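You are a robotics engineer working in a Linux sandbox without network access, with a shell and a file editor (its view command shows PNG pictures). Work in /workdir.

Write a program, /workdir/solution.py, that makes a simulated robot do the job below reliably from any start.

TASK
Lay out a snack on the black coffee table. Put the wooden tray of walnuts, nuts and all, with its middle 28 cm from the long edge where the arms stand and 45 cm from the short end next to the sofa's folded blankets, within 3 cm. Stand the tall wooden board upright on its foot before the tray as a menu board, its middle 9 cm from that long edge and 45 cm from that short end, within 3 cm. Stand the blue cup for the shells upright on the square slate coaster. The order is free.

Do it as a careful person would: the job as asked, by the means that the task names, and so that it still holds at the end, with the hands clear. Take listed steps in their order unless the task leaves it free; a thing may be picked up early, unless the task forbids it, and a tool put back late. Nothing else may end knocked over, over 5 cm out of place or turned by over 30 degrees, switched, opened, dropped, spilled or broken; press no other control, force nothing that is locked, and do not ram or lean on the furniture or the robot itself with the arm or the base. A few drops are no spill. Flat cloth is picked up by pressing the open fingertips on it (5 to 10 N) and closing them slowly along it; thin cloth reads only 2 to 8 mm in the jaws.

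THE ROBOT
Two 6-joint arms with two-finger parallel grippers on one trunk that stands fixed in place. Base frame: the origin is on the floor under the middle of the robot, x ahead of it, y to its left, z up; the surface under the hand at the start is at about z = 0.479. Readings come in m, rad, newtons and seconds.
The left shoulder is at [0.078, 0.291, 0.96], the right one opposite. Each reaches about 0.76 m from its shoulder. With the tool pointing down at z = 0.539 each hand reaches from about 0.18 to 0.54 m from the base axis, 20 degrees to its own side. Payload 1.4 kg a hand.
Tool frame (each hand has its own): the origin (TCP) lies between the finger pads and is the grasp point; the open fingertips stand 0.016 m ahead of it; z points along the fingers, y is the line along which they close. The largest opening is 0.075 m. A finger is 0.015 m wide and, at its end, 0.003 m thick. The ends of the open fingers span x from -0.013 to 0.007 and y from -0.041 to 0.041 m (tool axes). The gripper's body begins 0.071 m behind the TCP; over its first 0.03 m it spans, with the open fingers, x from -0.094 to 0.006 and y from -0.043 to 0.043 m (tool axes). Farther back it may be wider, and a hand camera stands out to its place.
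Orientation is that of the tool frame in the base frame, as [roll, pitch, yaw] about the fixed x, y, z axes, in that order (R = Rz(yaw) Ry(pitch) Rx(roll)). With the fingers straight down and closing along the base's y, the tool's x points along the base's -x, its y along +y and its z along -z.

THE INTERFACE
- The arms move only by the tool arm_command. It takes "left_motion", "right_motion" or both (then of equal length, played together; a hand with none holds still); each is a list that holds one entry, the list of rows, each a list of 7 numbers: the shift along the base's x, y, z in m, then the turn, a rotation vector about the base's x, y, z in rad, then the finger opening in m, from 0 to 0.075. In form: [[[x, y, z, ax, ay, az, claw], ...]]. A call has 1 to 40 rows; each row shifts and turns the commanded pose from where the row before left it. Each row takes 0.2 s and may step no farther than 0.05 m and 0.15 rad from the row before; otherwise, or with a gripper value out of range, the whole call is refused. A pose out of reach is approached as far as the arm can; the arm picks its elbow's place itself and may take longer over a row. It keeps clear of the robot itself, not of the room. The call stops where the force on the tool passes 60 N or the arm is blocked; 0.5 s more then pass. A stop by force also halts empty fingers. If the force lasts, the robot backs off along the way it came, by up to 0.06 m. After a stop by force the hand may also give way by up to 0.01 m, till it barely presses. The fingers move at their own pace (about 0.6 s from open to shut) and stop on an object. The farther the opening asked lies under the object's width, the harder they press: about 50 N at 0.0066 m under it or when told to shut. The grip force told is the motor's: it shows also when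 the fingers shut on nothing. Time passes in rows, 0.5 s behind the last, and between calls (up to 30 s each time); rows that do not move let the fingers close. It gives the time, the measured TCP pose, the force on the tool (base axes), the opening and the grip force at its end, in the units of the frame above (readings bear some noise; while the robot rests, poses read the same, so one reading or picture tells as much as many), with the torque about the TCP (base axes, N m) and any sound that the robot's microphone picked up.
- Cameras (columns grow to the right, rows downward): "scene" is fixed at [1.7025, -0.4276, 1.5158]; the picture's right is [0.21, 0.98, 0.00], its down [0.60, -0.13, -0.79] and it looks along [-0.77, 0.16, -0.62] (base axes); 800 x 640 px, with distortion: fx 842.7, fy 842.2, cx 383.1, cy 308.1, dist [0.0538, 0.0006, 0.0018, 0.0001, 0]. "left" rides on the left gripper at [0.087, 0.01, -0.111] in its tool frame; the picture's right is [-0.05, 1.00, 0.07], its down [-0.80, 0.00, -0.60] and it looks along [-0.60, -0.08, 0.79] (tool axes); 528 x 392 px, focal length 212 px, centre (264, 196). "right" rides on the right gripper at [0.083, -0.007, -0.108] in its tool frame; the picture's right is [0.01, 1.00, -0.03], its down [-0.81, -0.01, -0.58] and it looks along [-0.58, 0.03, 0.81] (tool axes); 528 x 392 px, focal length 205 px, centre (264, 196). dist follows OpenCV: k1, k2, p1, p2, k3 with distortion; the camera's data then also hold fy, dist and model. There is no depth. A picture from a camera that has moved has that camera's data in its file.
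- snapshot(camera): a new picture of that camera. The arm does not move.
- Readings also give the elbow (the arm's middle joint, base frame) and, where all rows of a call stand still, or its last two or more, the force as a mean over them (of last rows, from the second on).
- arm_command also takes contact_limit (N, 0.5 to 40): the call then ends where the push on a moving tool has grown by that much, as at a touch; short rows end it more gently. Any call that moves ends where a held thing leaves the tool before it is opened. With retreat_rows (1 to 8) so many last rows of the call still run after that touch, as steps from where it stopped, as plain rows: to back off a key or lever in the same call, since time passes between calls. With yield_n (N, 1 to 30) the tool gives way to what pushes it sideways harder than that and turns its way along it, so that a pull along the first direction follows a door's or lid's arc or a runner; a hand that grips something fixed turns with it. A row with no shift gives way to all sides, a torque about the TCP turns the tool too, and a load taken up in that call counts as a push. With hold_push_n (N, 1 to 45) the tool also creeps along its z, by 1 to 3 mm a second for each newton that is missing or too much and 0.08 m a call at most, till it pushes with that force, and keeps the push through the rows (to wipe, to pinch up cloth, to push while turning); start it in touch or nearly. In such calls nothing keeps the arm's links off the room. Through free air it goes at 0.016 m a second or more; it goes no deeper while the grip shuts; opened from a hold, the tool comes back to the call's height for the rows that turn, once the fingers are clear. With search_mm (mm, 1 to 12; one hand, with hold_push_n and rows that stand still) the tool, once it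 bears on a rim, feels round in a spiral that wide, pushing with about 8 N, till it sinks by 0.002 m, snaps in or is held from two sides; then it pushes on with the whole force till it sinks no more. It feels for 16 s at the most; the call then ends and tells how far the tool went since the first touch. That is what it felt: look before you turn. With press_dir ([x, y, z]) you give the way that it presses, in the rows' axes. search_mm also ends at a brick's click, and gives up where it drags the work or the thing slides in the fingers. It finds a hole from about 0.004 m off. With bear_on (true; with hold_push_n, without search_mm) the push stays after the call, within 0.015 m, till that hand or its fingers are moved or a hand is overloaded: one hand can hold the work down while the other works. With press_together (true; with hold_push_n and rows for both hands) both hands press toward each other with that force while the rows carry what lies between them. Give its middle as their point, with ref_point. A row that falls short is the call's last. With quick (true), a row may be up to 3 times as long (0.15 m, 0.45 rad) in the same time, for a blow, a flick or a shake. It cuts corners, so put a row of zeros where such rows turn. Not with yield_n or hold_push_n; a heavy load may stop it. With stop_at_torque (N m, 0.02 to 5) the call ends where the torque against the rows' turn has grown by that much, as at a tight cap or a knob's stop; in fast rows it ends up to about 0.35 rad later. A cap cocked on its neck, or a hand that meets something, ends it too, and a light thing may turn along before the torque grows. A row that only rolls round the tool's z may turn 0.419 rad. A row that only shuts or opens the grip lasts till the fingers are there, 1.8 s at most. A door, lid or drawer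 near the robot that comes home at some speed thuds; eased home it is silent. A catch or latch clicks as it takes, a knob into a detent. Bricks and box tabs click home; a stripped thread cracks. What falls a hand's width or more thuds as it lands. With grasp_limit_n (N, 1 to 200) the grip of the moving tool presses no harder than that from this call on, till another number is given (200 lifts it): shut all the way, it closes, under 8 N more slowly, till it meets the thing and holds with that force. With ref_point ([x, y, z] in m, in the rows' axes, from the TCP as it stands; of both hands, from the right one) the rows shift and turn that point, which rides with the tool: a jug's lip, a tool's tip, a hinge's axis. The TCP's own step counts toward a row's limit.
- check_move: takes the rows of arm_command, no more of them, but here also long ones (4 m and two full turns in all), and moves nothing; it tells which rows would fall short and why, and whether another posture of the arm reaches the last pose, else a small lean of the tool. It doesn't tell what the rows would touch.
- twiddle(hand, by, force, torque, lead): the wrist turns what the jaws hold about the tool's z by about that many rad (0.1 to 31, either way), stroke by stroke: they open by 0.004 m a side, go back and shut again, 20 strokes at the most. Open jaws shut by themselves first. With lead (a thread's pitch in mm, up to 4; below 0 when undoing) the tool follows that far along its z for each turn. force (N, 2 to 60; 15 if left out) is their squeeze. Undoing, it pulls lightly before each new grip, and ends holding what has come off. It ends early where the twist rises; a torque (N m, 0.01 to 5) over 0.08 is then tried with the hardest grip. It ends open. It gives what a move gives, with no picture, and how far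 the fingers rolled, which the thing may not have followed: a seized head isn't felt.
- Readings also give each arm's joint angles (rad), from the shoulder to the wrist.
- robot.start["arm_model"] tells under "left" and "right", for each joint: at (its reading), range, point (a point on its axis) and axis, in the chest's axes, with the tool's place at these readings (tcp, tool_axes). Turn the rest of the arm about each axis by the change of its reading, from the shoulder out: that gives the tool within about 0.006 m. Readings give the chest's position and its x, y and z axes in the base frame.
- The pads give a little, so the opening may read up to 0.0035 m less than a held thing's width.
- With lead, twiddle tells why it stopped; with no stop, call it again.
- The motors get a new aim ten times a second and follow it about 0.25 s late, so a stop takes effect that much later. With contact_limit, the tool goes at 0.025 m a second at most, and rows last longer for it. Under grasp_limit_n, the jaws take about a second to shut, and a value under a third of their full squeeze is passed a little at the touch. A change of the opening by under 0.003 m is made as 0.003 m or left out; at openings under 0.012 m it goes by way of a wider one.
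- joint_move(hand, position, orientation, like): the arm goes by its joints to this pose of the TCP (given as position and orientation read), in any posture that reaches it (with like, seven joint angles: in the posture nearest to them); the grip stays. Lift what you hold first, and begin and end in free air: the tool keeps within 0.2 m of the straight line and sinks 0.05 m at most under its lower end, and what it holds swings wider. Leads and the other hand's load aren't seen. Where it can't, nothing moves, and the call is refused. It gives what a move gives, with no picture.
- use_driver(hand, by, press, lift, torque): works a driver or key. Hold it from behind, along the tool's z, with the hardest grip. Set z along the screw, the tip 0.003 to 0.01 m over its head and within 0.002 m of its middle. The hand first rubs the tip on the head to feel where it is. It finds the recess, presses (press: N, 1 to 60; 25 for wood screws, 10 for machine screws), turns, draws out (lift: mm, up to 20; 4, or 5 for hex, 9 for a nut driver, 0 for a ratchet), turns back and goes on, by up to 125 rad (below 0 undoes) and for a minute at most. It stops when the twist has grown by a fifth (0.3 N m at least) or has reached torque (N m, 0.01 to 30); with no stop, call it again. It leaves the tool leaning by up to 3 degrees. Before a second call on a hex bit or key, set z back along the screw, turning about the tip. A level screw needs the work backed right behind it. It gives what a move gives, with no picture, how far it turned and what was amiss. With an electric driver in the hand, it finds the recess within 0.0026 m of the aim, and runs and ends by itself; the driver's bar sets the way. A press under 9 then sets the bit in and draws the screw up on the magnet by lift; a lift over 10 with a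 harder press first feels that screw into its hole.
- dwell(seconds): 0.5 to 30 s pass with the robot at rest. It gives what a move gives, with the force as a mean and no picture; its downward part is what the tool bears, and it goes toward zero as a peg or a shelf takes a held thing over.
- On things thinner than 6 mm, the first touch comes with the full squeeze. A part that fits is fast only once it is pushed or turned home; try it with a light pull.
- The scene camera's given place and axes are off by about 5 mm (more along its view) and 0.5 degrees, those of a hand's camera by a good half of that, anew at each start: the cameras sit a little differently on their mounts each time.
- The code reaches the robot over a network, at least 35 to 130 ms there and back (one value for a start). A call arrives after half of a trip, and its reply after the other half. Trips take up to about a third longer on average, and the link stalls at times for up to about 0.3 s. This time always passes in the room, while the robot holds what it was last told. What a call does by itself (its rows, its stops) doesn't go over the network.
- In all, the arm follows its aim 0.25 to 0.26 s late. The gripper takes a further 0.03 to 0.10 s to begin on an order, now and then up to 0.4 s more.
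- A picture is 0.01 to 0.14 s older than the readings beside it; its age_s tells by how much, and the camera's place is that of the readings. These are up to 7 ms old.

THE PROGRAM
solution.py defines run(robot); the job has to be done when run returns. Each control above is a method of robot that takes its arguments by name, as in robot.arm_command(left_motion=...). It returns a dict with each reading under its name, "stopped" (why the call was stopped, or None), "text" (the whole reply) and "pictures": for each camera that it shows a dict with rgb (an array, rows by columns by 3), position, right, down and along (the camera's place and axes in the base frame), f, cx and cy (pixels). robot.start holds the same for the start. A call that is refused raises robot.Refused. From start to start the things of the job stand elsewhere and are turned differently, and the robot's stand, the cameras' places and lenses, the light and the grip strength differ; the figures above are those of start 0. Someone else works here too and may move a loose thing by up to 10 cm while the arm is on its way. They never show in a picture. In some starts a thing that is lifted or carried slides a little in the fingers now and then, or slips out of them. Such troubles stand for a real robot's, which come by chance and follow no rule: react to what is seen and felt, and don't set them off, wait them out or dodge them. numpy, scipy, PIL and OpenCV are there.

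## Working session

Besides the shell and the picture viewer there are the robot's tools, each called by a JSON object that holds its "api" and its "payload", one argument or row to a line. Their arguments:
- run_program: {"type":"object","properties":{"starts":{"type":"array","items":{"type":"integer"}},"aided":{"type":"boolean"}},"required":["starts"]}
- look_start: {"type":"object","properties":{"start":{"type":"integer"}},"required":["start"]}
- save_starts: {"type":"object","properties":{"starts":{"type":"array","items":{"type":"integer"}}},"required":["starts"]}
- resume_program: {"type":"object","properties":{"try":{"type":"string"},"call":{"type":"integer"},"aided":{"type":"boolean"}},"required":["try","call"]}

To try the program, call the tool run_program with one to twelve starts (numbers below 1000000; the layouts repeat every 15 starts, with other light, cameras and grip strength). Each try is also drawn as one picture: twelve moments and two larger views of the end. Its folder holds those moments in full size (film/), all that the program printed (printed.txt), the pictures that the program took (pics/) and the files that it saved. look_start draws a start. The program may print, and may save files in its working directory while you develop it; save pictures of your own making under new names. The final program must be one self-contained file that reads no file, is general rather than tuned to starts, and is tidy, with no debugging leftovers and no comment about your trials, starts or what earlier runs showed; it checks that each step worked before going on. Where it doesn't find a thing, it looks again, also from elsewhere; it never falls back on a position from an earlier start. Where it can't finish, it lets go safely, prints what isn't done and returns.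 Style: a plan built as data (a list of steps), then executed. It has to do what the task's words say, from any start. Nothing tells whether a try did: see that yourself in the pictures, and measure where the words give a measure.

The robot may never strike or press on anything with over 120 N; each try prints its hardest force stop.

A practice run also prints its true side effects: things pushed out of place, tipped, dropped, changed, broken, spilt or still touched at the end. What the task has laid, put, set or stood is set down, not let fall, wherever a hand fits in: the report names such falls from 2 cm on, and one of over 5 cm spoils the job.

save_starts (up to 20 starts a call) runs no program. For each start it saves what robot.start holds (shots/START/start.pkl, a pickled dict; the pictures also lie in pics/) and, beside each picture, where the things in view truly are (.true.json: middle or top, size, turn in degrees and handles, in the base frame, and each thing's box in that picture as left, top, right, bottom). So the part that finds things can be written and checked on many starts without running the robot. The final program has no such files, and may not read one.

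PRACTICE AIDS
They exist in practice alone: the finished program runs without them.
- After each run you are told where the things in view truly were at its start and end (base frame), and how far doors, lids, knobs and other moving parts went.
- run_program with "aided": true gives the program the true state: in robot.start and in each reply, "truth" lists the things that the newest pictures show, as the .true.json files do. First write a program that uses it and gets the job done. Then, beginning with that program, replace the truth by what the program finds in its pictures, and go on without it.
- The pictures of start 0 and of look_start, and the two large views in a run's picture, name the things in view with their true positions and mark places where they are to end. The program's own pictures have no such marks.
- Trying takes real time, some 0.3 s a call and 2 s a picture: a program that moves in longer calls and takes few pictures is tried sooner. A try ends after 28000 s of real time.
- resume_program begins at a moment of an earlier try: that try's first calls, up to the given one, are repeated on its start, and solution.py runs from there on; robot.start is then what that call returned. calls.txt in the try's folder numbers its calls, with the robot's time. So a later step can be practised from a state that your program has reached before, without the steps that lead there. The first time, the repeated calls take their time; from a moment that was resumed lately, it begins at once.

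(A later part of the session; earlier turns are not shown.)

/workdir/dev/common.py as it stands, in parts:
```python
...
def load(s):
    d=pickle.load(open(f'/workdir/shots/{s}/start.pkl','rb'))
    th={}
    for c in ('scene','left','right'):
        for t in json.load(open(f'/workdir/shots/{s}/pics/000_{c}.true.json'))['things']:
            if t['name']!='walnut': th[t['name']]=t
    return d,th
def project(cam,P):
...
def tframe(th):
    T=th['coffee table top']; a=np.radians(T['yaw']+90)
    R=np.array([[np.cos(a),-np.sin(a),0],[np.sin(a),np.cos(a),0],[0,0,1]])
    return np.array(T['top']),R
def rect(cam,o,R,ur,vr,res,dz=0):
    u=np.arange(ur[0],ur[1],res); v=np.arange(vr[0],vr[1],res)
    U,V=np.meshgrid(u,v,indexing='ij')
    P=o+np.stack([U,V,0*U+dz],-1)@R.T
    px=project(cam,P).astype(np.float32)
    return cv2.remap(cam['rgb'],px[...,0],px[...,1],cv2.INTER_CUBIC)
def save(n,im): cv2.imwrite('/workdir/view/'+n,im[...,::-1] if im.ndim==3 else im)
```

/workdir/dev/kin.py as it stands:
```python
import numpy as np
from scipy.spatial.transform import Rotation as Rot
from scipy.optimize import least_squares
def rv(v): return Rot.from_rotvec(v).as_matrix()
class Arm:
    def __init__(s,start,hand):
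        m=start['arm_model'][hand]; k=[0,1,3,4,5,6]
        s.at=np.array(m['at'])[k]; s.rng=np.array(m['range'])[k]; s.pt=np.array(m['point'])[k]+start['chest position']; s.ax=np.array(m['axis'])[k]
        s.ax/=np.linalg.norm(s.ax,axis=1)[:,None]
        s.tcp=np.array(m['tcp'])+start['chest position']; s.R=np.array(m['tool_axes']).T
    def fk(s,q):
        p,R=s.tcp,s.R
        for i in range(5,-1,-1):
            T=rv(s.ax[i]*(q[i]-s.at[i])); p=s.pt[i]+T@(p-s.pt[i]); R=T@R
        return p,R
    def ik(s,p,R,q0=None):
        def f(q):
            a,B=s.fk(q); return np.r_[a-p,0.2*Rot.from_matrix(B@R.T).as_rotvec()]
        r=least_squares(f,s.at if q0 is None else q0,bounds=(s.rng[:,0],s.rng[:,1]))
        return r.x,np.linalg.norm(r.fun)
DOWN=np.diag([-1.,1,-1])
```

{"api": "run_program", "payload": {
  "starts": [0],
  "aided": true
}}

```text
start 0: the program ran to its end; ended at 36 s after 38 calls; force stops 0; side effects: none; picture: runs/003_start0/film.png
truly, at the start (base frame, m): nut tray middle [0.547, -0.191, 0.494], turned -90.0 degrees; coffee table top top [0.596, -0.096, 0.479], turned -90.0 degrees; bread board on its foot middle [0.363, 0.212, 0.652], turned 0.0 degrees; stoneware cup middle [0.278, -0.323, 0.524], turned -114.0 degrees; slate coaster middle [0.351, -0.152, 0.482], turned 108.0 degrees; walnut middle [0.503, -0.169, 0.501], turned -50.0 degrees; walnut middle [0.503, -0.213, 0.501], turned -10.0 degrees; walnut middle [0.503, -0.125, 0.501], turned -90.0 degrees; walnut middle [0.503, -0.257, 0.501], turned 30.0 degrees; walnut middle [0.546, -0.169, 0.501], turned 110.0 degrees; walnut middle [0.548, -0.213, 0.501], turned 150.0 degrees; walnut middle [0.547, -0.125, 0.501], turned 70.0 degrees; walnut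 middle [0.547, -0.257, 0.501], turned -170.0 degrees; walnut middle [0.591, -0.169, 0.501], turned -90.0 degrees; walnut middle [0.591, -0.213, 0.501], turned -50.0 degrees; walnut middle [0.591, -0.125, 0.501], turned -130.0 degrees
truly, at the end (base frame, m): nut tray middle [0.547, -0.191, 0.494], turned -90.0 degrees; coffee table top top [0.596, -0.096, 0.479], turned -90.0 degrees; bread board on its foot middle [0.363, 0.212, 0.652], turned 0.0 degrees; stoneware cup middle [0.278, -0.323, 0.524], turned -114.0 degrees; slate coaster middle [0.351, -0.152, 0.482], turned 108.0 degrees; walnut middle [0.503, -0.125, 0.501], turned -90.0 degrees; walnut middle [0.503, -0.169, 0.501], turned -50.0 degrees; walnut middle [0.547, -0.125, 0.501], turned 70.0 degrees; walnut middle [0.503, -0.213, 0.501], turned -10.0 degrees; walnut middle [0.546, -0.169, 0.501], turned 110.0 degrees; walnut middle [0.591, -0.125, 0.501], turned -130.0 degrees; walnut middle [0.548, -0.213, 0.501], turned 150.0 degrees; walnut middle [0.503, -0.257, 0.501], turned 30.0 degrees; walnut middle [0.591, -0.169, 0.501], turned -90.0 degrees; keepsake box hasp middle [0.648, -0.083, 0.536], turned to -0.0 degrees (shut 0.0, open 100.0); walnut middle [0.547, -0.257, 0.501], turned -170.0 degrees
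truly, parts that move: keepsake box hasp turns from 0 (shut) to 100 (open) degrees: -0 at the start, -0 to -0 on the way, -0 at the end
0.08, 0.04, 0.08] w 0.0446 0.1 None []
 right t 20.1 p [ 0.2785 -0.3564  0.6206] err [0.5 1.6 1.6] [0.1 0.  0.2] F [-0.4, 0.2, 3.5] [0.05, 0.08, 0.0] w 0.0446 0.0 None []
 left t 21.4 p [0.3778 0.1142 0.9267] err [-1.3  1.4 -7.9] [0.6 1.  0.1] F [-3.8, 1.5, -2.0] [0.01, -0.03, 0.0] w 0.075 0.0 None []
 left t 22.8 p [0.3628 0.2111 0.9299] err [-0.2 -0.9 -1.1] [0.3 0.4 0.1] F [6.0, -2.0, 1.6] [0.03, 0.02, 0.07] w 0.075 0.2 None []
 left t 24.4 p [0.3649 0.2115 0.8753] err [ 1.9 -0.5  4.3] [ 0.1 -0.8  0. ] F [0.1, -0.1, 1.5] [0.08, 0.03, 0.04] w 0.075 0.0 None []
 right t 25.8 p [ 0.2773 -0.356   0.6767] err [-0.7  2.  -2.3] [0.1 0.3 0.2] F [2.1, 0.3, -5.3] [0.05, -0.08, 0.0] w 0.0446 0.0 None []
 right t 28.9 p [ 0.3592 -0.0286  0.682 ] err [-0.8  1.4  3. ] [ 0.7 -0.1  0.2] F [-4.3, -4.4, 2.8] [0.1, 0.0, 0.05] w 0.0 37.6 None []
 right t 30.5 p [ 0.3605 -0.0273  0.5447] err [0.5 2.7 5.7] [ 0.5  0.2 -0. ] F [-5.7, -3.6, 6.5] [-0.02, 0.1, -0.04] w 0.0 37.3 None []
touch right t 33.5 p [ 0.3571 -0.029   0.5053] err [-2.9  1.  36.3] [0.2 0.5 0. ] F [1.6, 1.3, -1.2] [0.05, 0.03, -0.01] w 0.0 37.5 stopped in row 11 (right hand): the force on the tool changed by as much as was asked; the commanded pose now lies on the row's line, as far along as the tool got []
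clock: 33.5
left_position: [0.3648, 0.2113, 0.8756]
left_orientation: [3.14, 0.014, 3.142]
left_ft_force: [0.3, -0.1, 0.8]
left_ft_torque: [0.02, -0.01, -0.02]
left_grip_width: 0.075
left_gripper_force: 0.1
left_joint angles: [0.251, 0.389, 0.0, 1.777, 0.962, 1.576, 0.251]
left_elbow: [0.1761, 0.2701, 1.204]
right_position: [0.3571, -0.029, 0.5053]
right_orientation: [3.138, -0.009, -3.141]
right_ft_force: [1.6, 1.3, -1.2]
right_ft_torque: [0.05, 0.03, -0.01]
right_grip_width: 0.0
right_gripper_force: 37.5
right_joint angles: [0.668, 1.627, 0.0, 1.103, 0.417, 1.562, 0.668]
right_elbow: [0.2831, -0.124, 0.9449]
right joints allow a turn about the tool's z of: [1.396, -2.793]
chest position: [0.0001, 0.0, 0.9601]
chest axes: [[1.0, 0.0, 0.0], [0.0, 1.0, 0.0], [0.0, 0.0, 1.0]]
stopped in row 11 (right hand): the force on the tool changed by as much as was asked; the commanded pose now lies on the row's line, as far along as the tool got
zero right t 34.5 p [ 0.3569 -0.0297  0.505 ] err [-3.1  0.3 36. ] [0.1 0.5 0. ] F [2.3, 1.4, -2.1] [0.01, 0.02, -0.02] w 0.0 37.6 None []
up5 right t 35.5 p [ 0.3582 -0.03    0.5515] err [-1.8  0.  32.5] [0.3 0.3 0. ] F [4.2, 2.7, -5.1] [0.06, -0.01, -0.06] w 0.0 37.4 None []
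```

```bash
cd /workdir; grep -v -E '^(left_|right_|chest|clock)' runs/003_start0/printed.txt | head -24 | cut -c1-420; ls runs/003_start0 runs/003_start0/pics | grep -v json | tr '\n' ' '
cat > dev/mont.py <<'E'
import sys,glob
from PIL import Image,ImageDraw
# usage: mont.py out cols scale files...
out,cols,sc=sys.argv[1],int(sys.argv[2]),float(sys.argv[3]); fs=sys.argv[4:]
ims=[Image.open(f).convert('RGB') for f in fs]; w=int(ims[0].width*sc); h=int(ims[0].height*sc)
M=Image.new('RGB',(w*cols,h*((len(ims)+cols-1)//cols)))
for i,im in enumerate(ims):
    im=im.resize((w,h),Image.LANCZOS); ImageDraw.Draw(im).text((3,3),fs[i].replace('runs/','').replace('/pics','')[-34:],fill=(0,255,0)); M.paste(im,(i%cols*w,i//cols*h))
M.save('/workdir/view/'+out)
E
python3 dev/mont.py a.png 3 1 $(ls runs/003_start0/pics/*t.png | grep -v 000_ | head -6)
```

```text
above right t 3.0 p [ 0.4744 -0.192   0.6617] err [-1.6 -1.   4.7] [-0.4 -0.2 -0.4] F [-6.4, -1.3, 2.7] [-0.01, -0.01, -0.05] w 0.0297 0.1 None []
right joints allow a turn about the tool's z of: [3.491, -0.698]
zero right t 3.8 p [ 0.4749 -0.1916  0.6613] err [-1.1 -0.6  4.3] [-0.4 -0.3 -0.4] F [-4.4, -1.0, 2.5] [-0.02, 0.03, -0.03] w 0.0297 0.0 None []
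zero right t 4.7 p [ 0.4749 -0.1916  0.6613] err [-1.1 -0.6  4.3] [-0.4 -0.3 -0.4] F [-4.4, -0.7, 2.3] [-0.06, -0.02, -0.01] w 0.0297 0.1 None []
{'stopped': None, 'text': "right hand would fall short: row 1 (row 1: the arm can't take that pose from this posture; short by 0.19 m and 0.0 rad; no clear posture reaches the last pose from here)", 'right hand would fall short': "row 1 (row 1: the arm can't take that pose from this posture; short by 0.19 m and 0.0 rad; no clear posture reaches the last pose from here)", 'truth': [{'name': 'nut tray', 'centre': [0.54
taken
6 right t 7.0 p [ 0.4748 -0.1912  0.571 ] err [-1.2 -0.2  4. ] [-0.3  0.  -0. ] F [-3.6, -1.7, 3.5] [-0.04, 0.05, -0.03] w 0.0297 0.0 None []
+3x right t 8.0 p [ 0.4811 -0.1901  0.5707] err [2.1 0.9 3.7] [-0.1 -0.6 -0.1] F [-3.9, 0.3, 3.1] [-0.01, -0.06, -0.03] w 0.0297 0.1 None []
+3x right t 8.9 p [ 0.4838 -0.1898  0.5707] err [1.8 1.2 3.7] [-0.1 -0.6 -0.1] F [-4.5, 0.0, 3.6] [-0.03, -0.02, -0.07] w 0.0297 0.0 None []
-3x right t 9.8 p [ 0.4833 -0.1896  0.5704] err [4.3 1.4 3.4] [-0.1 -0.6  0.1] F [0.6, 0.2, 0.6] [-0.05, 0.0, -0.05] w 0.0297 0.1 None []
-3x right t 10.7 p [ 0.4752 -0.1916  0.567 ] err [-0.8 -0.6  0. ] [-0.3  0.1  0. ] F [2.0, 0.1, -1.9] [-0.06, 0.0, -0.01] w 0.0297 0.2 None []
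+3y right t 11.5 p [ 0.4748 -0.1898  0.5672] err [-1.2 -1.8  0.2] [-0.3  0.2  0.2] F [-2.5, -0.4, 1.0] [-0.04, -0.05, 0.01] w 0.0297 0.1 None []
+3y right t 12.3 p [ 0.4742 -0.1878  0.567 ] err [-1.8 -2.8  0. ] [-0.3  0.2  0.2] F [-1.9, -0.5, 0.8] [-0.04, -0.03, 0.05] w 0.0297 0.1 None []
-3y right t 13.1 p [ 0.475  -0.1884  0.5672] err [-1.  -0.4  0.2] [-0.3 -0.   0.1] F [2.0, -0.4, -1.0] [-0.05, 0.02, 0.0] w 0.0297 0.0 None []
-3y right t 13.9 p [ 0.4752 -0.19    0.5669] err [-0.8  1.  -0.1] [-0.3  0.1  0. ] F [-0.5, -0.3, 0.3] [-0.03, 0.01, -0.05] w 0.0297 0.0 None []
 right t 15.6 p [ 0.4766 -0.1906  0.7034] err [ 0.6  0.4 -3.6] [-0.3 -0.  -0. ] F [5.5, 2.1, -2.8] [0.02, -0.05, -0.04] w 0.0297 0.0 None []
cup right t 18.6 p [ 0.2758 -0.3552  0.678 ] err [-2.2  2.8 -1. ] [0.2 0.6 0.6] F [2.2, -1.0, -4.2] [0.08, 0.04, 0.08] w 0.0446 0.1 None []
 right t 20.1 p [ 0.2785 -0.3564  0.6206] err [0.5 1.6 1.6] [0.1 0.  0.2] F [-0.4, 0.2, 3.5] [0.05, 0.08, 0.0] w 0.0446 0.0 None []
 left t 21.4 p [0.3778 0.1142 0.9267] err [-1.3  1.4 -7.9] [0.6 1.  0.1] F [-3.8, 1.5, -2.0] [0.01, -0.03, 0.0] w 0.075 0.0 None []
 left t 22.8 p [0.3628 0.2111 0.9299] err [-0.2 -0.9 -1.1] [0.3 0.4 0.1] F [6.0, -2.0, 1.6] [0.03, 0.02, 0.07] w 0.075 0.2 None []
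 left t 24.4 p [0.3649 0.2115 0.8753] err [ 1.9 -0.5  4.3] [ 0.1 -0.8  0. ] F [0.1, -0.1, 1.5] [0.08, 0.03, 0.04] w 0.075 0.0 None []
 right t 25.8 p [ 0.2773 -0.356   0.6767] err [-0.7  2.  -2.3] [0.1 0.3 0.2] F [2.1, 0.3, -5.3] [0.05, -0.08, 0.0] w 0.0446 0.0 None []
 right t 28.9 p [ 0.3592 -0.0286  0.682 ] err [-0.8  1.4  3. ] [ 0.7 -0.1  0.2] F [-4.3, -4.4, 2.8] [0.1, 0.0, 0.05] w 0.0 37.6 None []
 right t 30.5 p [ 0.3605 -0.0273  0.5447] err [0.5 2.7 5.7] [ 0.5  0.2 -0. ] F [-5.7, -3.6, 6.5] [-0.02, 0.1, -0.04] w 0.0 37.3 None []
runs/003_start0: calls.txt film film.png log.pkl pics printed.txt solution.py  runs/003_start0/pics: 000_left.png 000_right.png 000_scene.png 005_right.png 006_scene.png 008_right.png 009_scene.png 022_right.png 024_right.png 025_scene.png 028_left.png 030_left.png 031_scene.png 036_right.png 038_right.png 039_scene.png 
```

View /workdir/view/a.png

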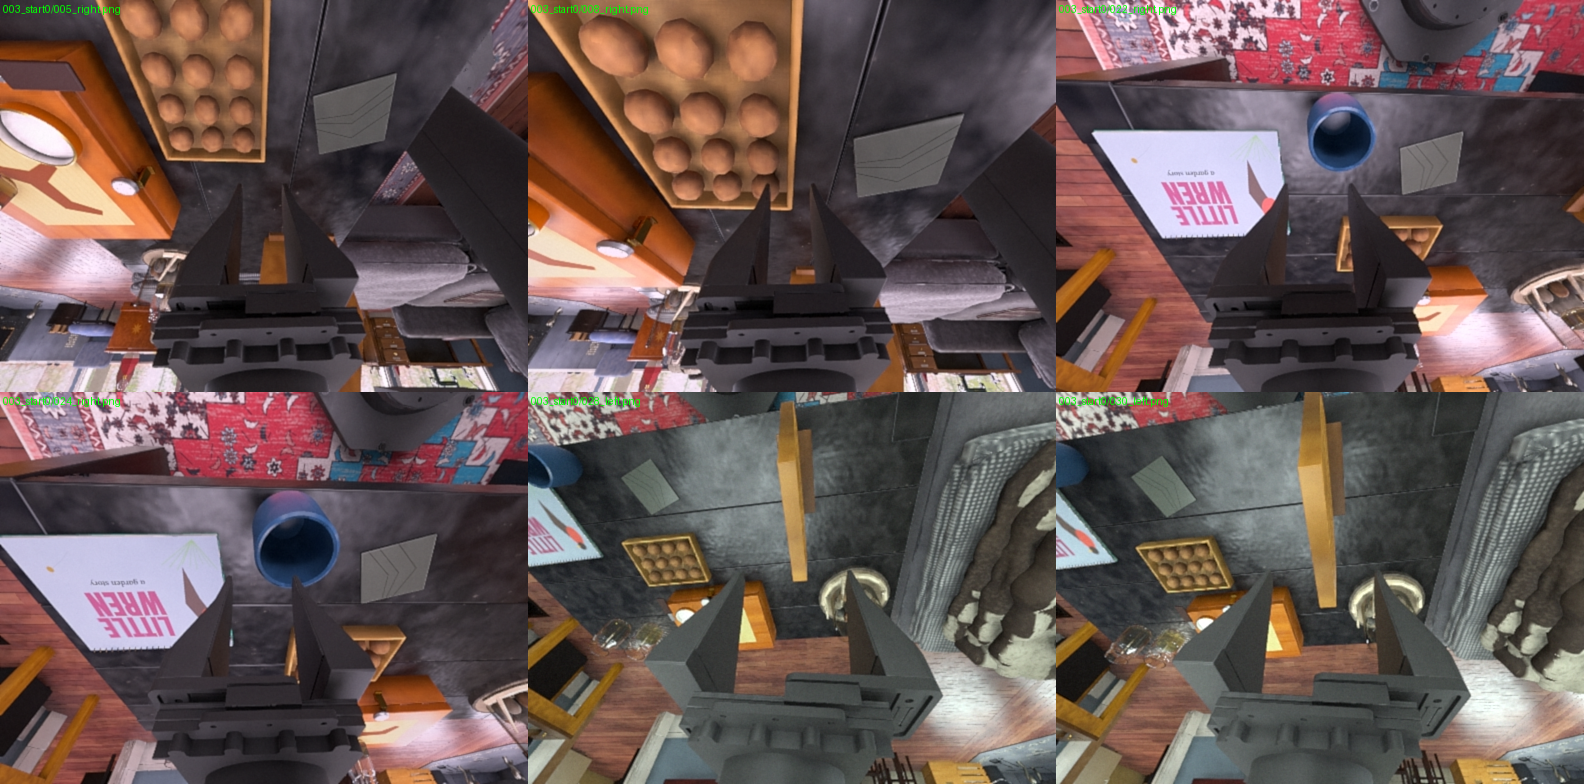

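```bash
cd /workdir
cd dev; cat > r2.py <<'E'
from common import *
ims=[]
for s in (4,3,7,12,14):
    d,th=load(s); o,R=tframe(th); b=th['bread board on its foot']
    c=np.array(b['centre']); c[2]=b['foot_top_z'][0]
    RR=np.stack([-R[:,2],R[:,0],R[:,1]],1)
    im=rect(d['pictures']['scene'],c,RR,(-.42,.06),(-.16,.16),0.001,dz=-0.01).copy()
    w,t,h=b['size']
    cv2.rectangle(im,(int(160-w*500),int(420-h*1000)),(int(160+w*500),420),(0,255,0))
    ims.append(im)
row2=[]
for s in (0,1,4,5,6):
    d,th=load(s); b=th['stoneware cup']; p=project(d['pictures']['scene'],b['centre']).astype(int)
    row2.append(cv2.resize(d['pictures']['scene']['rgb'][p[1]-40:p[1]+40,p[0]-40:p[0]+40],(320,320),interpolation=cv2.INTER_CUBIC))
row3=[]
for s in (0,1,5,9,11):
    d,th=load(s); b=th['bread board on its foot']; p=project(d['pictures']['scene'],b['centre'][:2]+[0.49]).astype(int)
    row3.append(cv2.resize(d['pictures']['scene']['rgb'][p[1]-50:p[1]+50,p[0]-50:p[0]+50],(320,320),interpolation=cv2.INTER_CUBIC))
save('a.png',np.vstack([np.hstack(ims),np.hstack(row2),np.hstack(row3)]))
E
python3 r2.py
```

```text
(no output)
```

View /workdir/view/a.png

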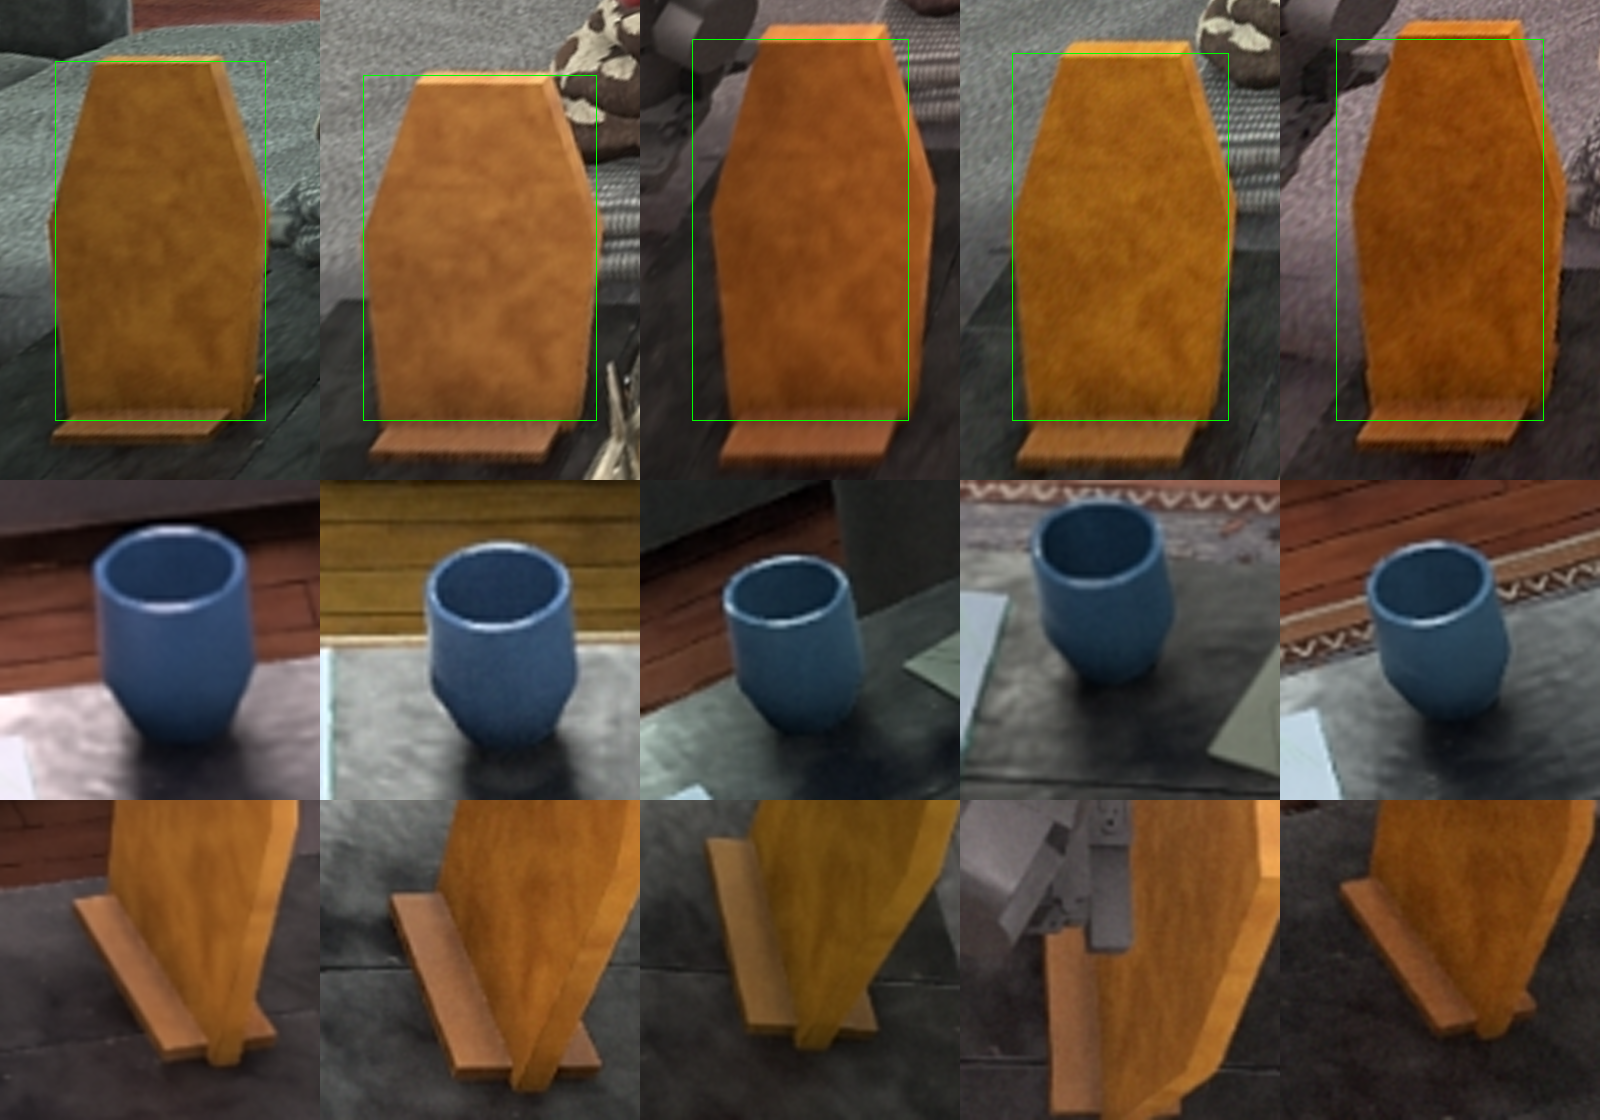

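{"api": "save_starts", "payload": {
  "starts": [20,21,22,23,24,25,26,27,28,29,30,31,32,33,34,35,36,37,38,39]
}}

```text
shots/20: start.pkl, pics/000_scene.true.json, pics/000_right.true.json, pics/000_left.true.json
shots/21: start.pkl, pics/000_scene.true.json, pics/000_right.true.json, pics/000_left.true.json
shots/22: start.pkl, pics/000_scene.true.json, pics/000_right.true.json, pics/000_left.true.json
shots/23: start.pkl, pics/000_scene.true.json, pics/000_right.true.json, pics/000_left.true.json
shots/24: start.pkl, pics/000_scene.true.json, pics/000_right.true.json, pics/000_left.true.json
shots/25: start.pkl, pics/000_scene.true.json, pics/000_right.true.json, pics/000_left.true.json
shots/26: start.pkl, pics/000_scene.true.json, pics/000_right.true.json, pics/000_left.true.json
shots/27: start.pkl, pics/000_scene.true.json, pics/000_right.true.json, pics/000_left.true.json
shots/28: start.pkl, pics/000_scene.true.json, pics/000_right.true.json, pics/000_left.true.json
shots/29: start.pkl, pics/000_scene.true.json, pics/000_right.true.json, pics/000_left.true.json
shots/30: start.pkl, pics/000_scene.true.json, pics/000_right.true.json, pics/000_left.true.json
shots/31: start.pkl, pics/000_scene.true.json, pics/000_right.true.json, pics/000_left.true.json
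shots/32: start.pkl, pics/000_scene.true.json, pics/000_right.true.json, pics/000_left.true.json
shots/33: start.pkl, pics/000_scene.true.json, pics/000_right.true.json, pics/000_left.true.json
shots/34: start.pkl, pics/000_scene.true.json, pics/000_right.true.json, pics/000_left.true.json
shots/35: start.pkl, pics/000_scene.true.json, pics/000_right.true.json, pics/000_left.true.json
shots/36: start.pkl, pics/000_scene.true.json, pics/000_right.true.json, pics/000_left.true.json
shots/37: start.pkl, pics/000_scene.true.json, pics/000_right.true.json, pics/000_left.true.json
shots/38: start.pkl, pics/000_scene.true.json, pics/000_right.true.json, pics/000_left.true.json
shots/39: start.pkl, pics/000_scene.true.json, pics/000_right.true.json, pics/000_left.true.json
```

{"api": "save_starts", "payload": {
  "starts": [40,41,42,43,44,45,46,47,48,49,50,51,52,53,54,55,56,57,58,59]
}}

```text
shots/40: start.pkl, pics/000_scene.true.json, pics/000_right.true.json, pics/000_left.true.json
shots/41: start.pkl, pics/000_scene.true.json, pics/000_right.true.json, pics/000_left.true.json
shots/42: start.pkl, pics/000_scene.true.json, pics/000_right.true.json, pics/000_left.true.json
shots/43: start.pkl, pics/000_scene.true.json, pics/000_right.true.json, pics/000_left.true.json
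shots/44: start.pkl, pics/000_scene.true.json, pics/000_right.true.json, pics/000_left.true.json
shots/45: start.pkl, pics/000_scene.true.json, pics/000_right.true.json, pics/000_left.true.json
shots/46: start.pkl, pics/000_scene.true.json, pics/000_right.true.json, pics/000_left.true.json
shots/47: start.pkl, pics/000_scene.true.json, pics/000_right.true.json, pics/000_left.true.json
shots/48: start.pkl, pics/000_scene.true.json, pics/000_right.true.json, pics/000_left.true.json
shots/49: start.pkl, pics/000_scene.true.json, pics/000_right.true.json, pics/000_left.true.json
shots/50: start.pkl, pics/000_scene.true.json, pics/000_right.true.json, pics/000_left.true.json
shots/51: start.pkl, pics/000_scene.true.json, pics/000_right.true.json, pics/000_left.true.json
shots/52: start.pkl, pics/000_scene.true.json, pics/000_right.true.json, pics/000_left.true.json
shots/53: start.pkl, pics/000_scene.true.json, pics/000_right.true.json, pics/000_left.true.json
shots/54: start.pkl, pics/000_scene.true.json, pics/000_right.true.json, pics/000_left.true.json
shots/55: start.pkl, pics/000_scene.true.json, pics/000_right.true.json, pics/000_left.true.json
shots/56: start.pkl, pics/000_scene.true.json, pics/000_right.true.json, pics/000_left.true.json
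shots/57: start.pkl, pics/000_scene.true.json, pics/000_right.true.json, pics/000_left.true.json
shots/58: start.pkl, pics/000_scene.true.json, pics/000_right.true.json, pics/000_left.true.json
shots/59: start.pkl, pics/000_scene.true.json, pics/000_right.true.json, pics/000_left.true.json
```

```bash
cd /workdir/dev; cat > p1_base.py <<'E'
"""Lays out a snack on the coffee table: the nut tray, the menu board and the cup for the shells.

The scene camera finds the table and the things on it by fitting their outlines. The hand cameras
tell where the fingers truly are before each grasp and each set-down.
"""
import copy
import itertools
from dataclasses import dataclass, replace

import cv2
import numpy as np
from scipy import ndimage
from scipy.spatial.transform import Rotation

UP = np.array([0.0, 0.0, 1.0])
DEG = np.pi / 180

TABLE_HALF = np.array([0.355, 0.6])     # half the top, across and along
TABLE_SEAMS = (-0.1775, 0.0, 0.1775)    # joints between its planks
TABLE_Z_ROUGHLY = 0.48


# ---------------------------------------------------------------- geometry

def turn(vector):
    return Rotation.from_rotvec(vector).as_matrix()


def turn_vector(matrix):
    return Rotation.from_matrix(matrix).as_rotvec()


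def wrap(angle, period=2 * np.pi):
    return (angle + period / 2) % period - period / 2


def ramp(value, low, high):
    return np.clip((value - low) / (high - low), 0.0, 1.0)


def length(vectors):
    return np.linalg.norm(vectors, axis=-1)


class Pose:
    """A rigid motion. `pose(points)` maps points out of its frame, `a @ b` chains two."""

    def __init__(self, pos=(0.0, 0.0, 0.0), rot=np.eye(3)):
        self.pos = np.array(pos, float)
        self.rot = np.array(rot, float)

    @staticmethod
    def level(x, y, z, yaw):
        return Pose((x, y, z), turn(UP * yaw))

    def __call__(self, points):
        return np.asarray(points) @ self.rot.T + self.pos

    def __matmul__(self, other):
        return Pose(self(other.pos), self.rot @ other.rot)

    def inverse(self):
        return Pose(-self.pos @ self.rot, self.rot.T)

    def shifted(self, by):
        return Pose(self.pos + by, self.rot)

    def toward(self, other, share):
        rot = turn(share * turn_vector(other.rot @ self.rot.T)) @ self.rot
        return Pose(self.pos + share * (other.pos - self.pos), rot)

    def gap(self, other):
        """Distance and angle to another pose."""
        return length(other.pos - self.pos), length(turn_vector(other.rot @ self.rot.T))

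    @property
    def yaw(self):
        return np.arctan2(self.rot[1, 0], self.rot[0, 0])

    @property
    def tilt(self):
        return np.arccos(np.clip(self.rot[2, 2], -1, 1))


def nudge(six, pivot):
    """The motion that turns by six[3:] about the pivot and then shifts by six[:3]."""
    rot = turn(six[3:6])
    return Pose(pivot - rot @ pivot + six[:3], rot)


E
cat > p2_view.py <<'E'
# ---------------------------------------------------------------- pictures

class View:
    """A picture together with the camera that took it."""

    def __init__(self, picture):
        self.rgb = np.ascontiguousarray(picture["rgb"], np.uint8)
        axes = np.column_stack([picture[key] for key in ("right", "down", "along")])
        self.pose = Pose(picture["position"], Rotation.from_matrix(axes).as_matrix())
        self.focal = np.array([picture["f"], picture.get("fy", picture["f"])], float)
        self.centre = np.array([picture["cx"], picture["cy"]], float) - 0.5
        self.dist = np.array(picture.get("dist", np.zeros(5)), float)
        self.free = np.ones(self.rgb.shape[:2], np.float32)     # 0 where the robot hides the room

        smooth = cv2.GaussianBlur(self.rgb.astype(np.float32), (0, 0), 0.7)
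        self.tone = np.sqrt(smooth + 4)
        hue, sat, val = cv2.split(cv2.cvtColor(self._balanced(smooth), cv2.COLOR_RGB2HSV))
        chroma = sat * val
        self.colour = {
            "wood": ramp(abs(wrap(hue - 30, 360)), 34, 24) * ramp(sat, 0.2, 0.38) * ramp(chroma, 10, 22),
            "blue": ramp(abs(hue - 212), 40, 25) * ramp(sat, 0.24, 0.4) * ramp(chroma, 7, 16),
            "grey": np.maximum(ramp(sat, 0.3, 0.14), ramp(chroma, 14, 7)),
            "slate": ramp(sat, 0.4, 0.28) * ramp(val, 25, 45),
        }
        red, green, blue = cv2.split(np.log(self._balanced(smooth) + 12))
        self.green = green - 0.35 * red - 0.65 * blue

    @staticmethod
    def _balanced(image):
        """Takes out the colour cast, judged by the many grey surfaces of the room."""
        pixels = image[::4, ::4].reshape(-1, 3)
        logs = np.log(pixels[(pixels.min(1) > 25) & (pixels.max(1) < 230)])
        if len(logs) < 100:
            return image
        tints = logs - logs.mean(1, keepdims=True)
        cast = np.zeros(3)
        for width in (0.15, 0.1, 0.07, 0.05, 0.04):
            weight = np.exp(-0.5 * (length(tints - cast) / width) ** 2) + 1e-9
            cast = weight @ tints / weight.sum()
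        return (image * np.exp(-cast)).astype(np.float32)

    def moved(self, motion):
        view = copy.copy(self)
        view.pose = motion @ self.pose
        return view

    def project(self, points):
        local = (np.asarray(points) - self.pose.pos) @ self.pose.rot
        depth = np.maximum(local[..., 2], 1e-3)
        x, y = local[..., 0] / depth, local[..., 1] / depth
        if self.dist.any():
            k1, k2, p1, p2, k3 = self.dist
            r2 = np.minimum(x * x + y * y, 2.0)
            radial = 1 + r2 * (k1 + r2 * (k2 + r2 * k3))
            x, y = (x * radial + 2 * p1 * x * y + p2 * (r2 + 2 * x * x),
                    y * radial + 2 * p2 * x * y + p1 * (r2 + 2 * y * y))
        return np.stack([x, y], -1) * self.focal + self.centre

    @staticmethod
    def at(image, pixels):
        """The image's values at a 2-D array of pixel places; 0 outside it."""
        places = np.clip(pixels, -1e4, 1e4).astype(np.float32)
        return cv2.remap(image, places, None, cv2.INTER_LINEAR, borderMode=cv2.BORDER_CONSTANT)

    def plan(self, frame, us, vs, height=0.0):
        """Pixel places of a level grid in the given frame: the picture as seen from above."""
        u, v = np.meshgrid(us, vs, indexing="ij")
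        return self.project(frame(np.stack([u, v, np.full_like(u, height)], -1)))

    def outline(self, points):
        pixels = np.clip(self.project(points), -4000, 4000)
        return cv2.convexHull(np.round(pixels).astype(np.int32))

    def without(self, solids):
        """The same view with what lies behind these convex solids marked as hidden."""
        view = copy.copy(self)
        view.free = self.free.copy()
        for points in solids:
            cv2.fillConvexPoly(view.free, self.outline(points), 0.0)
        return view


@dataclass
class Edge:
    """A straight edge between two corners of a model; what it bounds lies to its right."""
    a: int
    b: int
    look: str       # a colour of View.colour, "seam" for a thin line, "crease" for any step
    weight: float = 1.0


def edge_evidence(view, pixels, normal, look, reach):
    """How well each place beside the pixels shows an edge: (offsets, evidence, is in sight)."""
    offsets = np.arange(-2 * reach - 6, 2 * reach + 7) / 2
    places = pixels[:, None] + offsets[:, None] * normal

    def beside(values, half_pixels):
        return values[:, 6 + half_pixels:len(offsets) - 6 + half_pixels]

    tone = view.at(view.tone, places)
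    if look in ("seam", "grey"):
        tone = ndimage.uniform_filter1d(tone, 5, axis=0, mode="nearest")
    free = view.at(view.free, places) > 0.99
    free = beside(free, -4) & beside(free, 4)
    if look == "seam":
        light, grey = tone.mean(2), view.at(view.colour["grey"], places)
        step = np.maximum(np.minimum(beside(light, -4), beside(light, 4)) - beside(light, 0), 0)
        evidence = step / (step + 0.25) * beside(grey, -6) * beside(grey, 6)
    else:
        step = length(beside(tone, 2) - beside(tone, -2))
        evidence = step / (step + 1.5)
        if look != "crease":
            colour = view.at(view.colour[look], places)
            evidence *= np.maximum(beside(colour, -3), beside(colour, -6))
            if look in ("wood", "blue"):
                evidence *= 1 - 0.7 * np.minimum(beside(colour, 3), beside(colour, 6))
    return offsets[6:-6], evidence * free, free[:, 2 * reach]


def match_edge(view, corners, edge, reach):
    """Finds the straight line in the picture, within `reach` pixels, that shows a model's edge.

    Gives, for each sample along the edge that is in sight: its share of the way from a to b,
    the pixel found for it, the edge's normal and the evidence.
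    """
    a, b = corners[edge.a], corners[edge.b]
    shares = np.linspace(0, 1, 100)
    pixels = view.project(a + shares[:, None] * (b - a))
    shown = np.all((pixels > 2) & (pixels < np.array(view.rgb.shape[1::-1]) - 3), axis=1)
    if shown.sum() < 2:
        return None
    shares, pixels = shares[shown], pixels[shown]
    way = length(pixels - pixels[0])
    if way[-1] < 1.5:
        return None
    count = int(np.clip(way[-1] / 3, 1, 120))
    along = (np.arange(count) + 0.5) / count
    shares = np.interp(along * way[-1], way, shares)
    dx, dy = (pixels[-1] - pixels[0]) / way[-1]
    normal = np.array([dy, -dx])
    pixels = view.project(a + shares[:, None] * (b - a))
    offsets, evidence, in_sight = edge_evidence(view, pixels, normal, edge.look, reach)
    if not in_sight.any():
        return None

    first, last = np.indices((len(offsets),) * 2).reshape(2, -1)
    gentle = abs(first - last) <= 0.4 * way[-1]
    lines = np.rint(first[gentle, None] + (last - first)[gentle, None] * along).astype(int)
    samples = np.arange(count)
    favoured = evidence * np.exp(-0.5 * (offsets / (1.3 * reach)) ** 2)
    line = lines[favoured[samples, lines].sum(1).argmax()]
    near = np.clip(line[:, None] + np.arange(-2, 3), 0, len(offsets) - 1)
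    peak = evidence[samples[:, None], near] ** 6 + 1e-12
    found = (peak * offsets[near]).sum(1) / peak.sum(1)
    return (shares[in_sight], (pixels + found[:, None] * normal)[in_sight],
            np.tile(normal, (in_sight.sum(), 1)), evidence[samples, line][in_sight])


def fit_edges(view, corners_at, edges_at, spread, reaches):
    """Fits a model to a picture. Its parameters start at zero and are trusted to within `spread`.

    corners_at(x) gives the model's corners and edges_at(x) the edges to be seen between them.
    Gives the parameters, the mean evidence along the fitted edges and the number of samples.
    """
    spread = np.asarray(spread, float)
    loose = np.flatnonzero(spread)
    x = np.zeros(len(spread))
    for reach in reaches:
        corners = corners_at(x)
        matches = [(edge, match_edge(view, corners, edge, reach)) for edge in edges_at(x)]
        matches = [(edge, match) for edge, match in matches if match]
        if not matches:
            return x, 0.0, 0
        share, target, normal, evidence = map(np.concatenate, zip(*(m for _, m in matches)))
        counts = [len(match[0]) for _, match in matches]
        a, b, weight = (np.repeat([getattr(edge, key) for edge, _ in matches], counts)
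                        for key in ("a", "b", "weight"))

        def misses(values):
            points = corners_at(values)
            points = points[a] + share[:, None] * (points[b] - points[a])
            return ((view.project(points) - target) * normal).sum(1)

        for tolerance in (reach, reach / 3, max(reach / 6, 0.7)):
            miss = misses(x)
            slopes = np.column_stack([(misses(x + 0.01 * step) - miss) / 0.01
                                      for step in np.diag(spread)[loose]])
            trust = 0.3 * weight * evidence / (1 + (miss / tolerance) ** 2) ** 2
            weighted = slopes.T * trust
            x[loose] -= spread[loose] * np.linalg.solve(weighted @ slopes + np.eye(len(loose)),
                                                        weighted @ miss + x[loose] / spread[loose])
    return x, float(np.mean(evidence * np.exp(-0.5 * (misses(x) / 1.2) ** 2))), len(evidence)


# ---------------------------------------------------------------- the table

def table_model():
    """Corners and edges of the top. Table frame: x away from the robot, y toward the blankets."""
    u, v = TABLE_HALF
    corners = [(-u, -v, 0), (-u, v, 0), (u, v, 0), (u, -v, 0)]
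    edges = [Edge(k, (k + 1) % 4, "grey") for k in range(4)]
    for seam in TABLE_SEAMS:
        edges.append(Edge(len(corners), len(corners) + 1, "seam"))
        corners += [(seam, -v, 0), (seam, v, 0)]
    return np.array(corners, float), edges


def table_guesses(view):
    """Likely poses of the table, the best first, from its lines in a plan of the picture."""
    cell = 0.003
    us, vs = np.arange(-0.6, 0.6, cell), np.arange(-0.95, 0.95, cell)
    half_u, half_v = np.rint(TABLE_HALF / cell).astype(int)
    seams = np.rint(np.array(TABLE_SEAMS) / cell).astype(int)

    def steps(tone):
        step = length(np.roll(tone, 1, 0) - np.roll(tone, -1, 0))
        return ndimage.maximum_filter1d(step / (step + 1.5), 3, axis=0).mean(1)

    def borders(tone, grey, middles, half):
        step, grey = steps(tone), grey.mean(1)
        band = ndimage.uniform_filter1d(grey, 15, mode="nearest")
        fall = np.roll(band, 8) - np.roll(band, -8)
        plain = ndimage.uniform_filter1d(grey - step, 2 * half)
        return (step[middles - half] + step[middles + half] + 3 * plain[middles]
                + 0.5 * (fall[middles + half] - fall[middles - half]))

    guesses = []
    for yaw in np.arange(-16, 16.1, 1.0) * DEG:
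        frame = Pose.level(0.62, -0.1, TABLE_Z_ROUGHLY, yaw)
        places = view.plan(frame, us, vs[abs(vs) < 0.5][::3])
        tone, grey = cv2.blur(view.at(view.tone, places), (7, 1)), view.at(view.colour["grey"], places)
        light = tone.mean(2)
        dip = np.maximum(np.minimum(np.roll(light, 2, 0), np.roll(light, -2, 0)) - light, 0)
        dip = ndimage.maximum_filter1d(grey * dip / (dip + 0.25), 4, axis=0).mean(1)
        rows = np.arange(half_u, len(us) - half_u)
        score = borders(tone, grey, rows, half_u) + 2 * dip[rows[:, None] + seams].sum(1)
        guesses.append((score.max(), frame, us[rows[score.argmax()]]))

    for _, frame, u in sorted(guesses, key=lambda guess: -guess[0])[:2]:
        places = view.plan(frame, u + np.arange(-0.33, 0.33, 3 * cell), vs).swapaxes(0, 1)
        tone, grey = cv2.blur(view.at(view.tone, places), (7, 1)), view.at(view.colour["grey"], places)
        columns = np.arange(half_v, len(vs) - half_v)
        score = borders(tone, grey, columns, half_v)
        peaks = np.flatnonzero(score == ndimage.maximum_filter1d(score, 9))
        for peak in peaks[np.argsort(-score[peaks])][:3]:
            yield frame @ Pose((u, vs[columns[peak]], 0))


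def find_table(view):
    """The table's pose, the motion that sets the camera level with it, and the evidence."""
    corners, edges = table_model()
    best = (None, None, 0.0)
    for guess in table_guesses(view):
        def poses(x):
            table = Pose.level(*(guess.pos + x[:3]), guess.yaw + x[3])
            return table, nudge(np.array([0, 0, 0, x[4], x[5], 0]), view.pose.pos)

        def corners_at(x):
            table, levelling = poses(x)
            return (levelling.inverse() @ table)(corners)

        x, evidence, _ = fit_edges(view, corners_at, lambda x: edges,
                                   [0.05, 0.05, 0.012, 0.05, 0.01, 0.01], (8, 4, 2, 2))
        if evidence > best[2]:
            best = (*poses(x), evidence)
    return best


E
cat > build.sh <<'E'
cd /workdir/dev; cat p[0-9]_*.py > sol.py
E
cat > t_table.py <<'E'
from common import *; from sol import *; import time
np.set_printoptions(precision=1,suppress=True,linewidth=200)
out={}
for s in (map(int,sys.argv[1:]) if len(sys.argv)>1 else range(60)):
    d,th=load(s); o,R=tframe(th); t=time.time()
    v=View(d['pictures']['scene']); T,L,ev=find_table(v); out[s]=(T,L)
    print(s,1000*(T.pos-o),'%.2f'%(T.yaw/DEG-th['coffee table top']['yaw']-90),turn_vector(L.rot)[:2]/DEG,'ev %.2f t %.1f'%(ev,time.time()-t),end='\n' if s%2 else '   |   ')
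if len(sys.argv)==1: pickle.dump(out,open('tables.pkl','wb'))
E
sh build.sh; python3 t_table.py
```

```text
0 [-3.8  4.9 -6.8] 0.04 [-0.1 -0. ] ev 0.44 t 0.4   |   1 [-5.1  1.1  3.8] -0.49 [-0.3  0.7] ev 0.49 t 0.4
2 [-6.6 -2.7 -3.2] 0.89 [-0. -0.] ev 0.39 t 0.4   |   3 [178.2  -9.9   5.3] -0.41 [0.6 0.1] ev 0.37 t 0.4
4 [-5.5 -9.3  0. ] -0.01 [-0.3  0.4] ev 0.42 t 0.4   |   5 [-6.9 -4.7  8.3] 0.32 [ 0.4 -0.5] ev 0.46 t 0.4
6 [ 1.1 -7.9 -2.3] -0.43 [-0.5 -0.2] ev 0.42 t 0.4   |   7 [14.5 -7.4 -0.6] -0.04 [-0.1  0.4] ev 0.39 t 0.4
8 [-7.1 -6.3  6.5] 0.52 [ 0.3 -0.1] ev 0.34 t 0.4   |   9 [  7.6 -13.1  -3.2] 0.13 [-0.1  0.3] ev 0.48 t 0.4
10 [-21.9  -4.7   6.8] 0.51 [0.  0.4] ev 0.47 t 0.4   |   11 [-1.4 -9.4  0.2] 0.40 [-0.3 -0.3] ev 0.40 t 0.4
12 [ -1.6 -13.4   1.7] -0.14 [-0.1  0.2] ev 0.42 t 0.4   |   13 [-9.6  4.9  7.1] -0.31 [-0.   0.1] ev 0.55 t 0.4
14 [ 2.9 -3.5 -1.4] -0.13 [-0.3  0.4] ev 0.42 t 0.4   |   15 [  0.4 -67.1 -13.4] -0.03 [ 0. -0.] ev 0.38 t 0.4
16 [ -1.3  -6.2 -14.1] 0.25 [ 0.1 -0.4] ev 0.39 t 0.4   |   17 [-2.3  1.1 -1.8] 0.69 [ 0.1 -0.2] ev 0.43 t 0.4
18 [  6.6  -2.  -10.3] -0.27 [-0.1  0.4] ev 0.45 t 0.4   |   19 [ 3.2 -7.1  4.6] -0.80 [-0.1 -0.5] ev 0.37 t 0.4
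20 [  5.4 -15.5  21.1] 0.05 [-0.3  1.1] ev 0.40 t 0.4   |   21 [-9.7 -8.2 -2.7] 0.34 [ 0.1 -0.3] ev 0.43 t 0.4
22 [ -3.7 -10.3  -6.9] 1.15 [ 0.1 -1.1] ev 0.33 t 0.4   |   Traceback (most recent call last):
  File "/workdir/dev/t_table.py", line 5, in <module>
    d,th=load(s); o,R=tframe(th); t=time.time()
                      ~~~~~~^^^^
  File "/workdir/dev/common.py", line 19, in tframe
    T=th['coffee table top']; a=np.radians(T['yaw']+90)
      ~~^^^^^^^^^^^^^^^^^^^^
KeyError: 'coffee table top'
```

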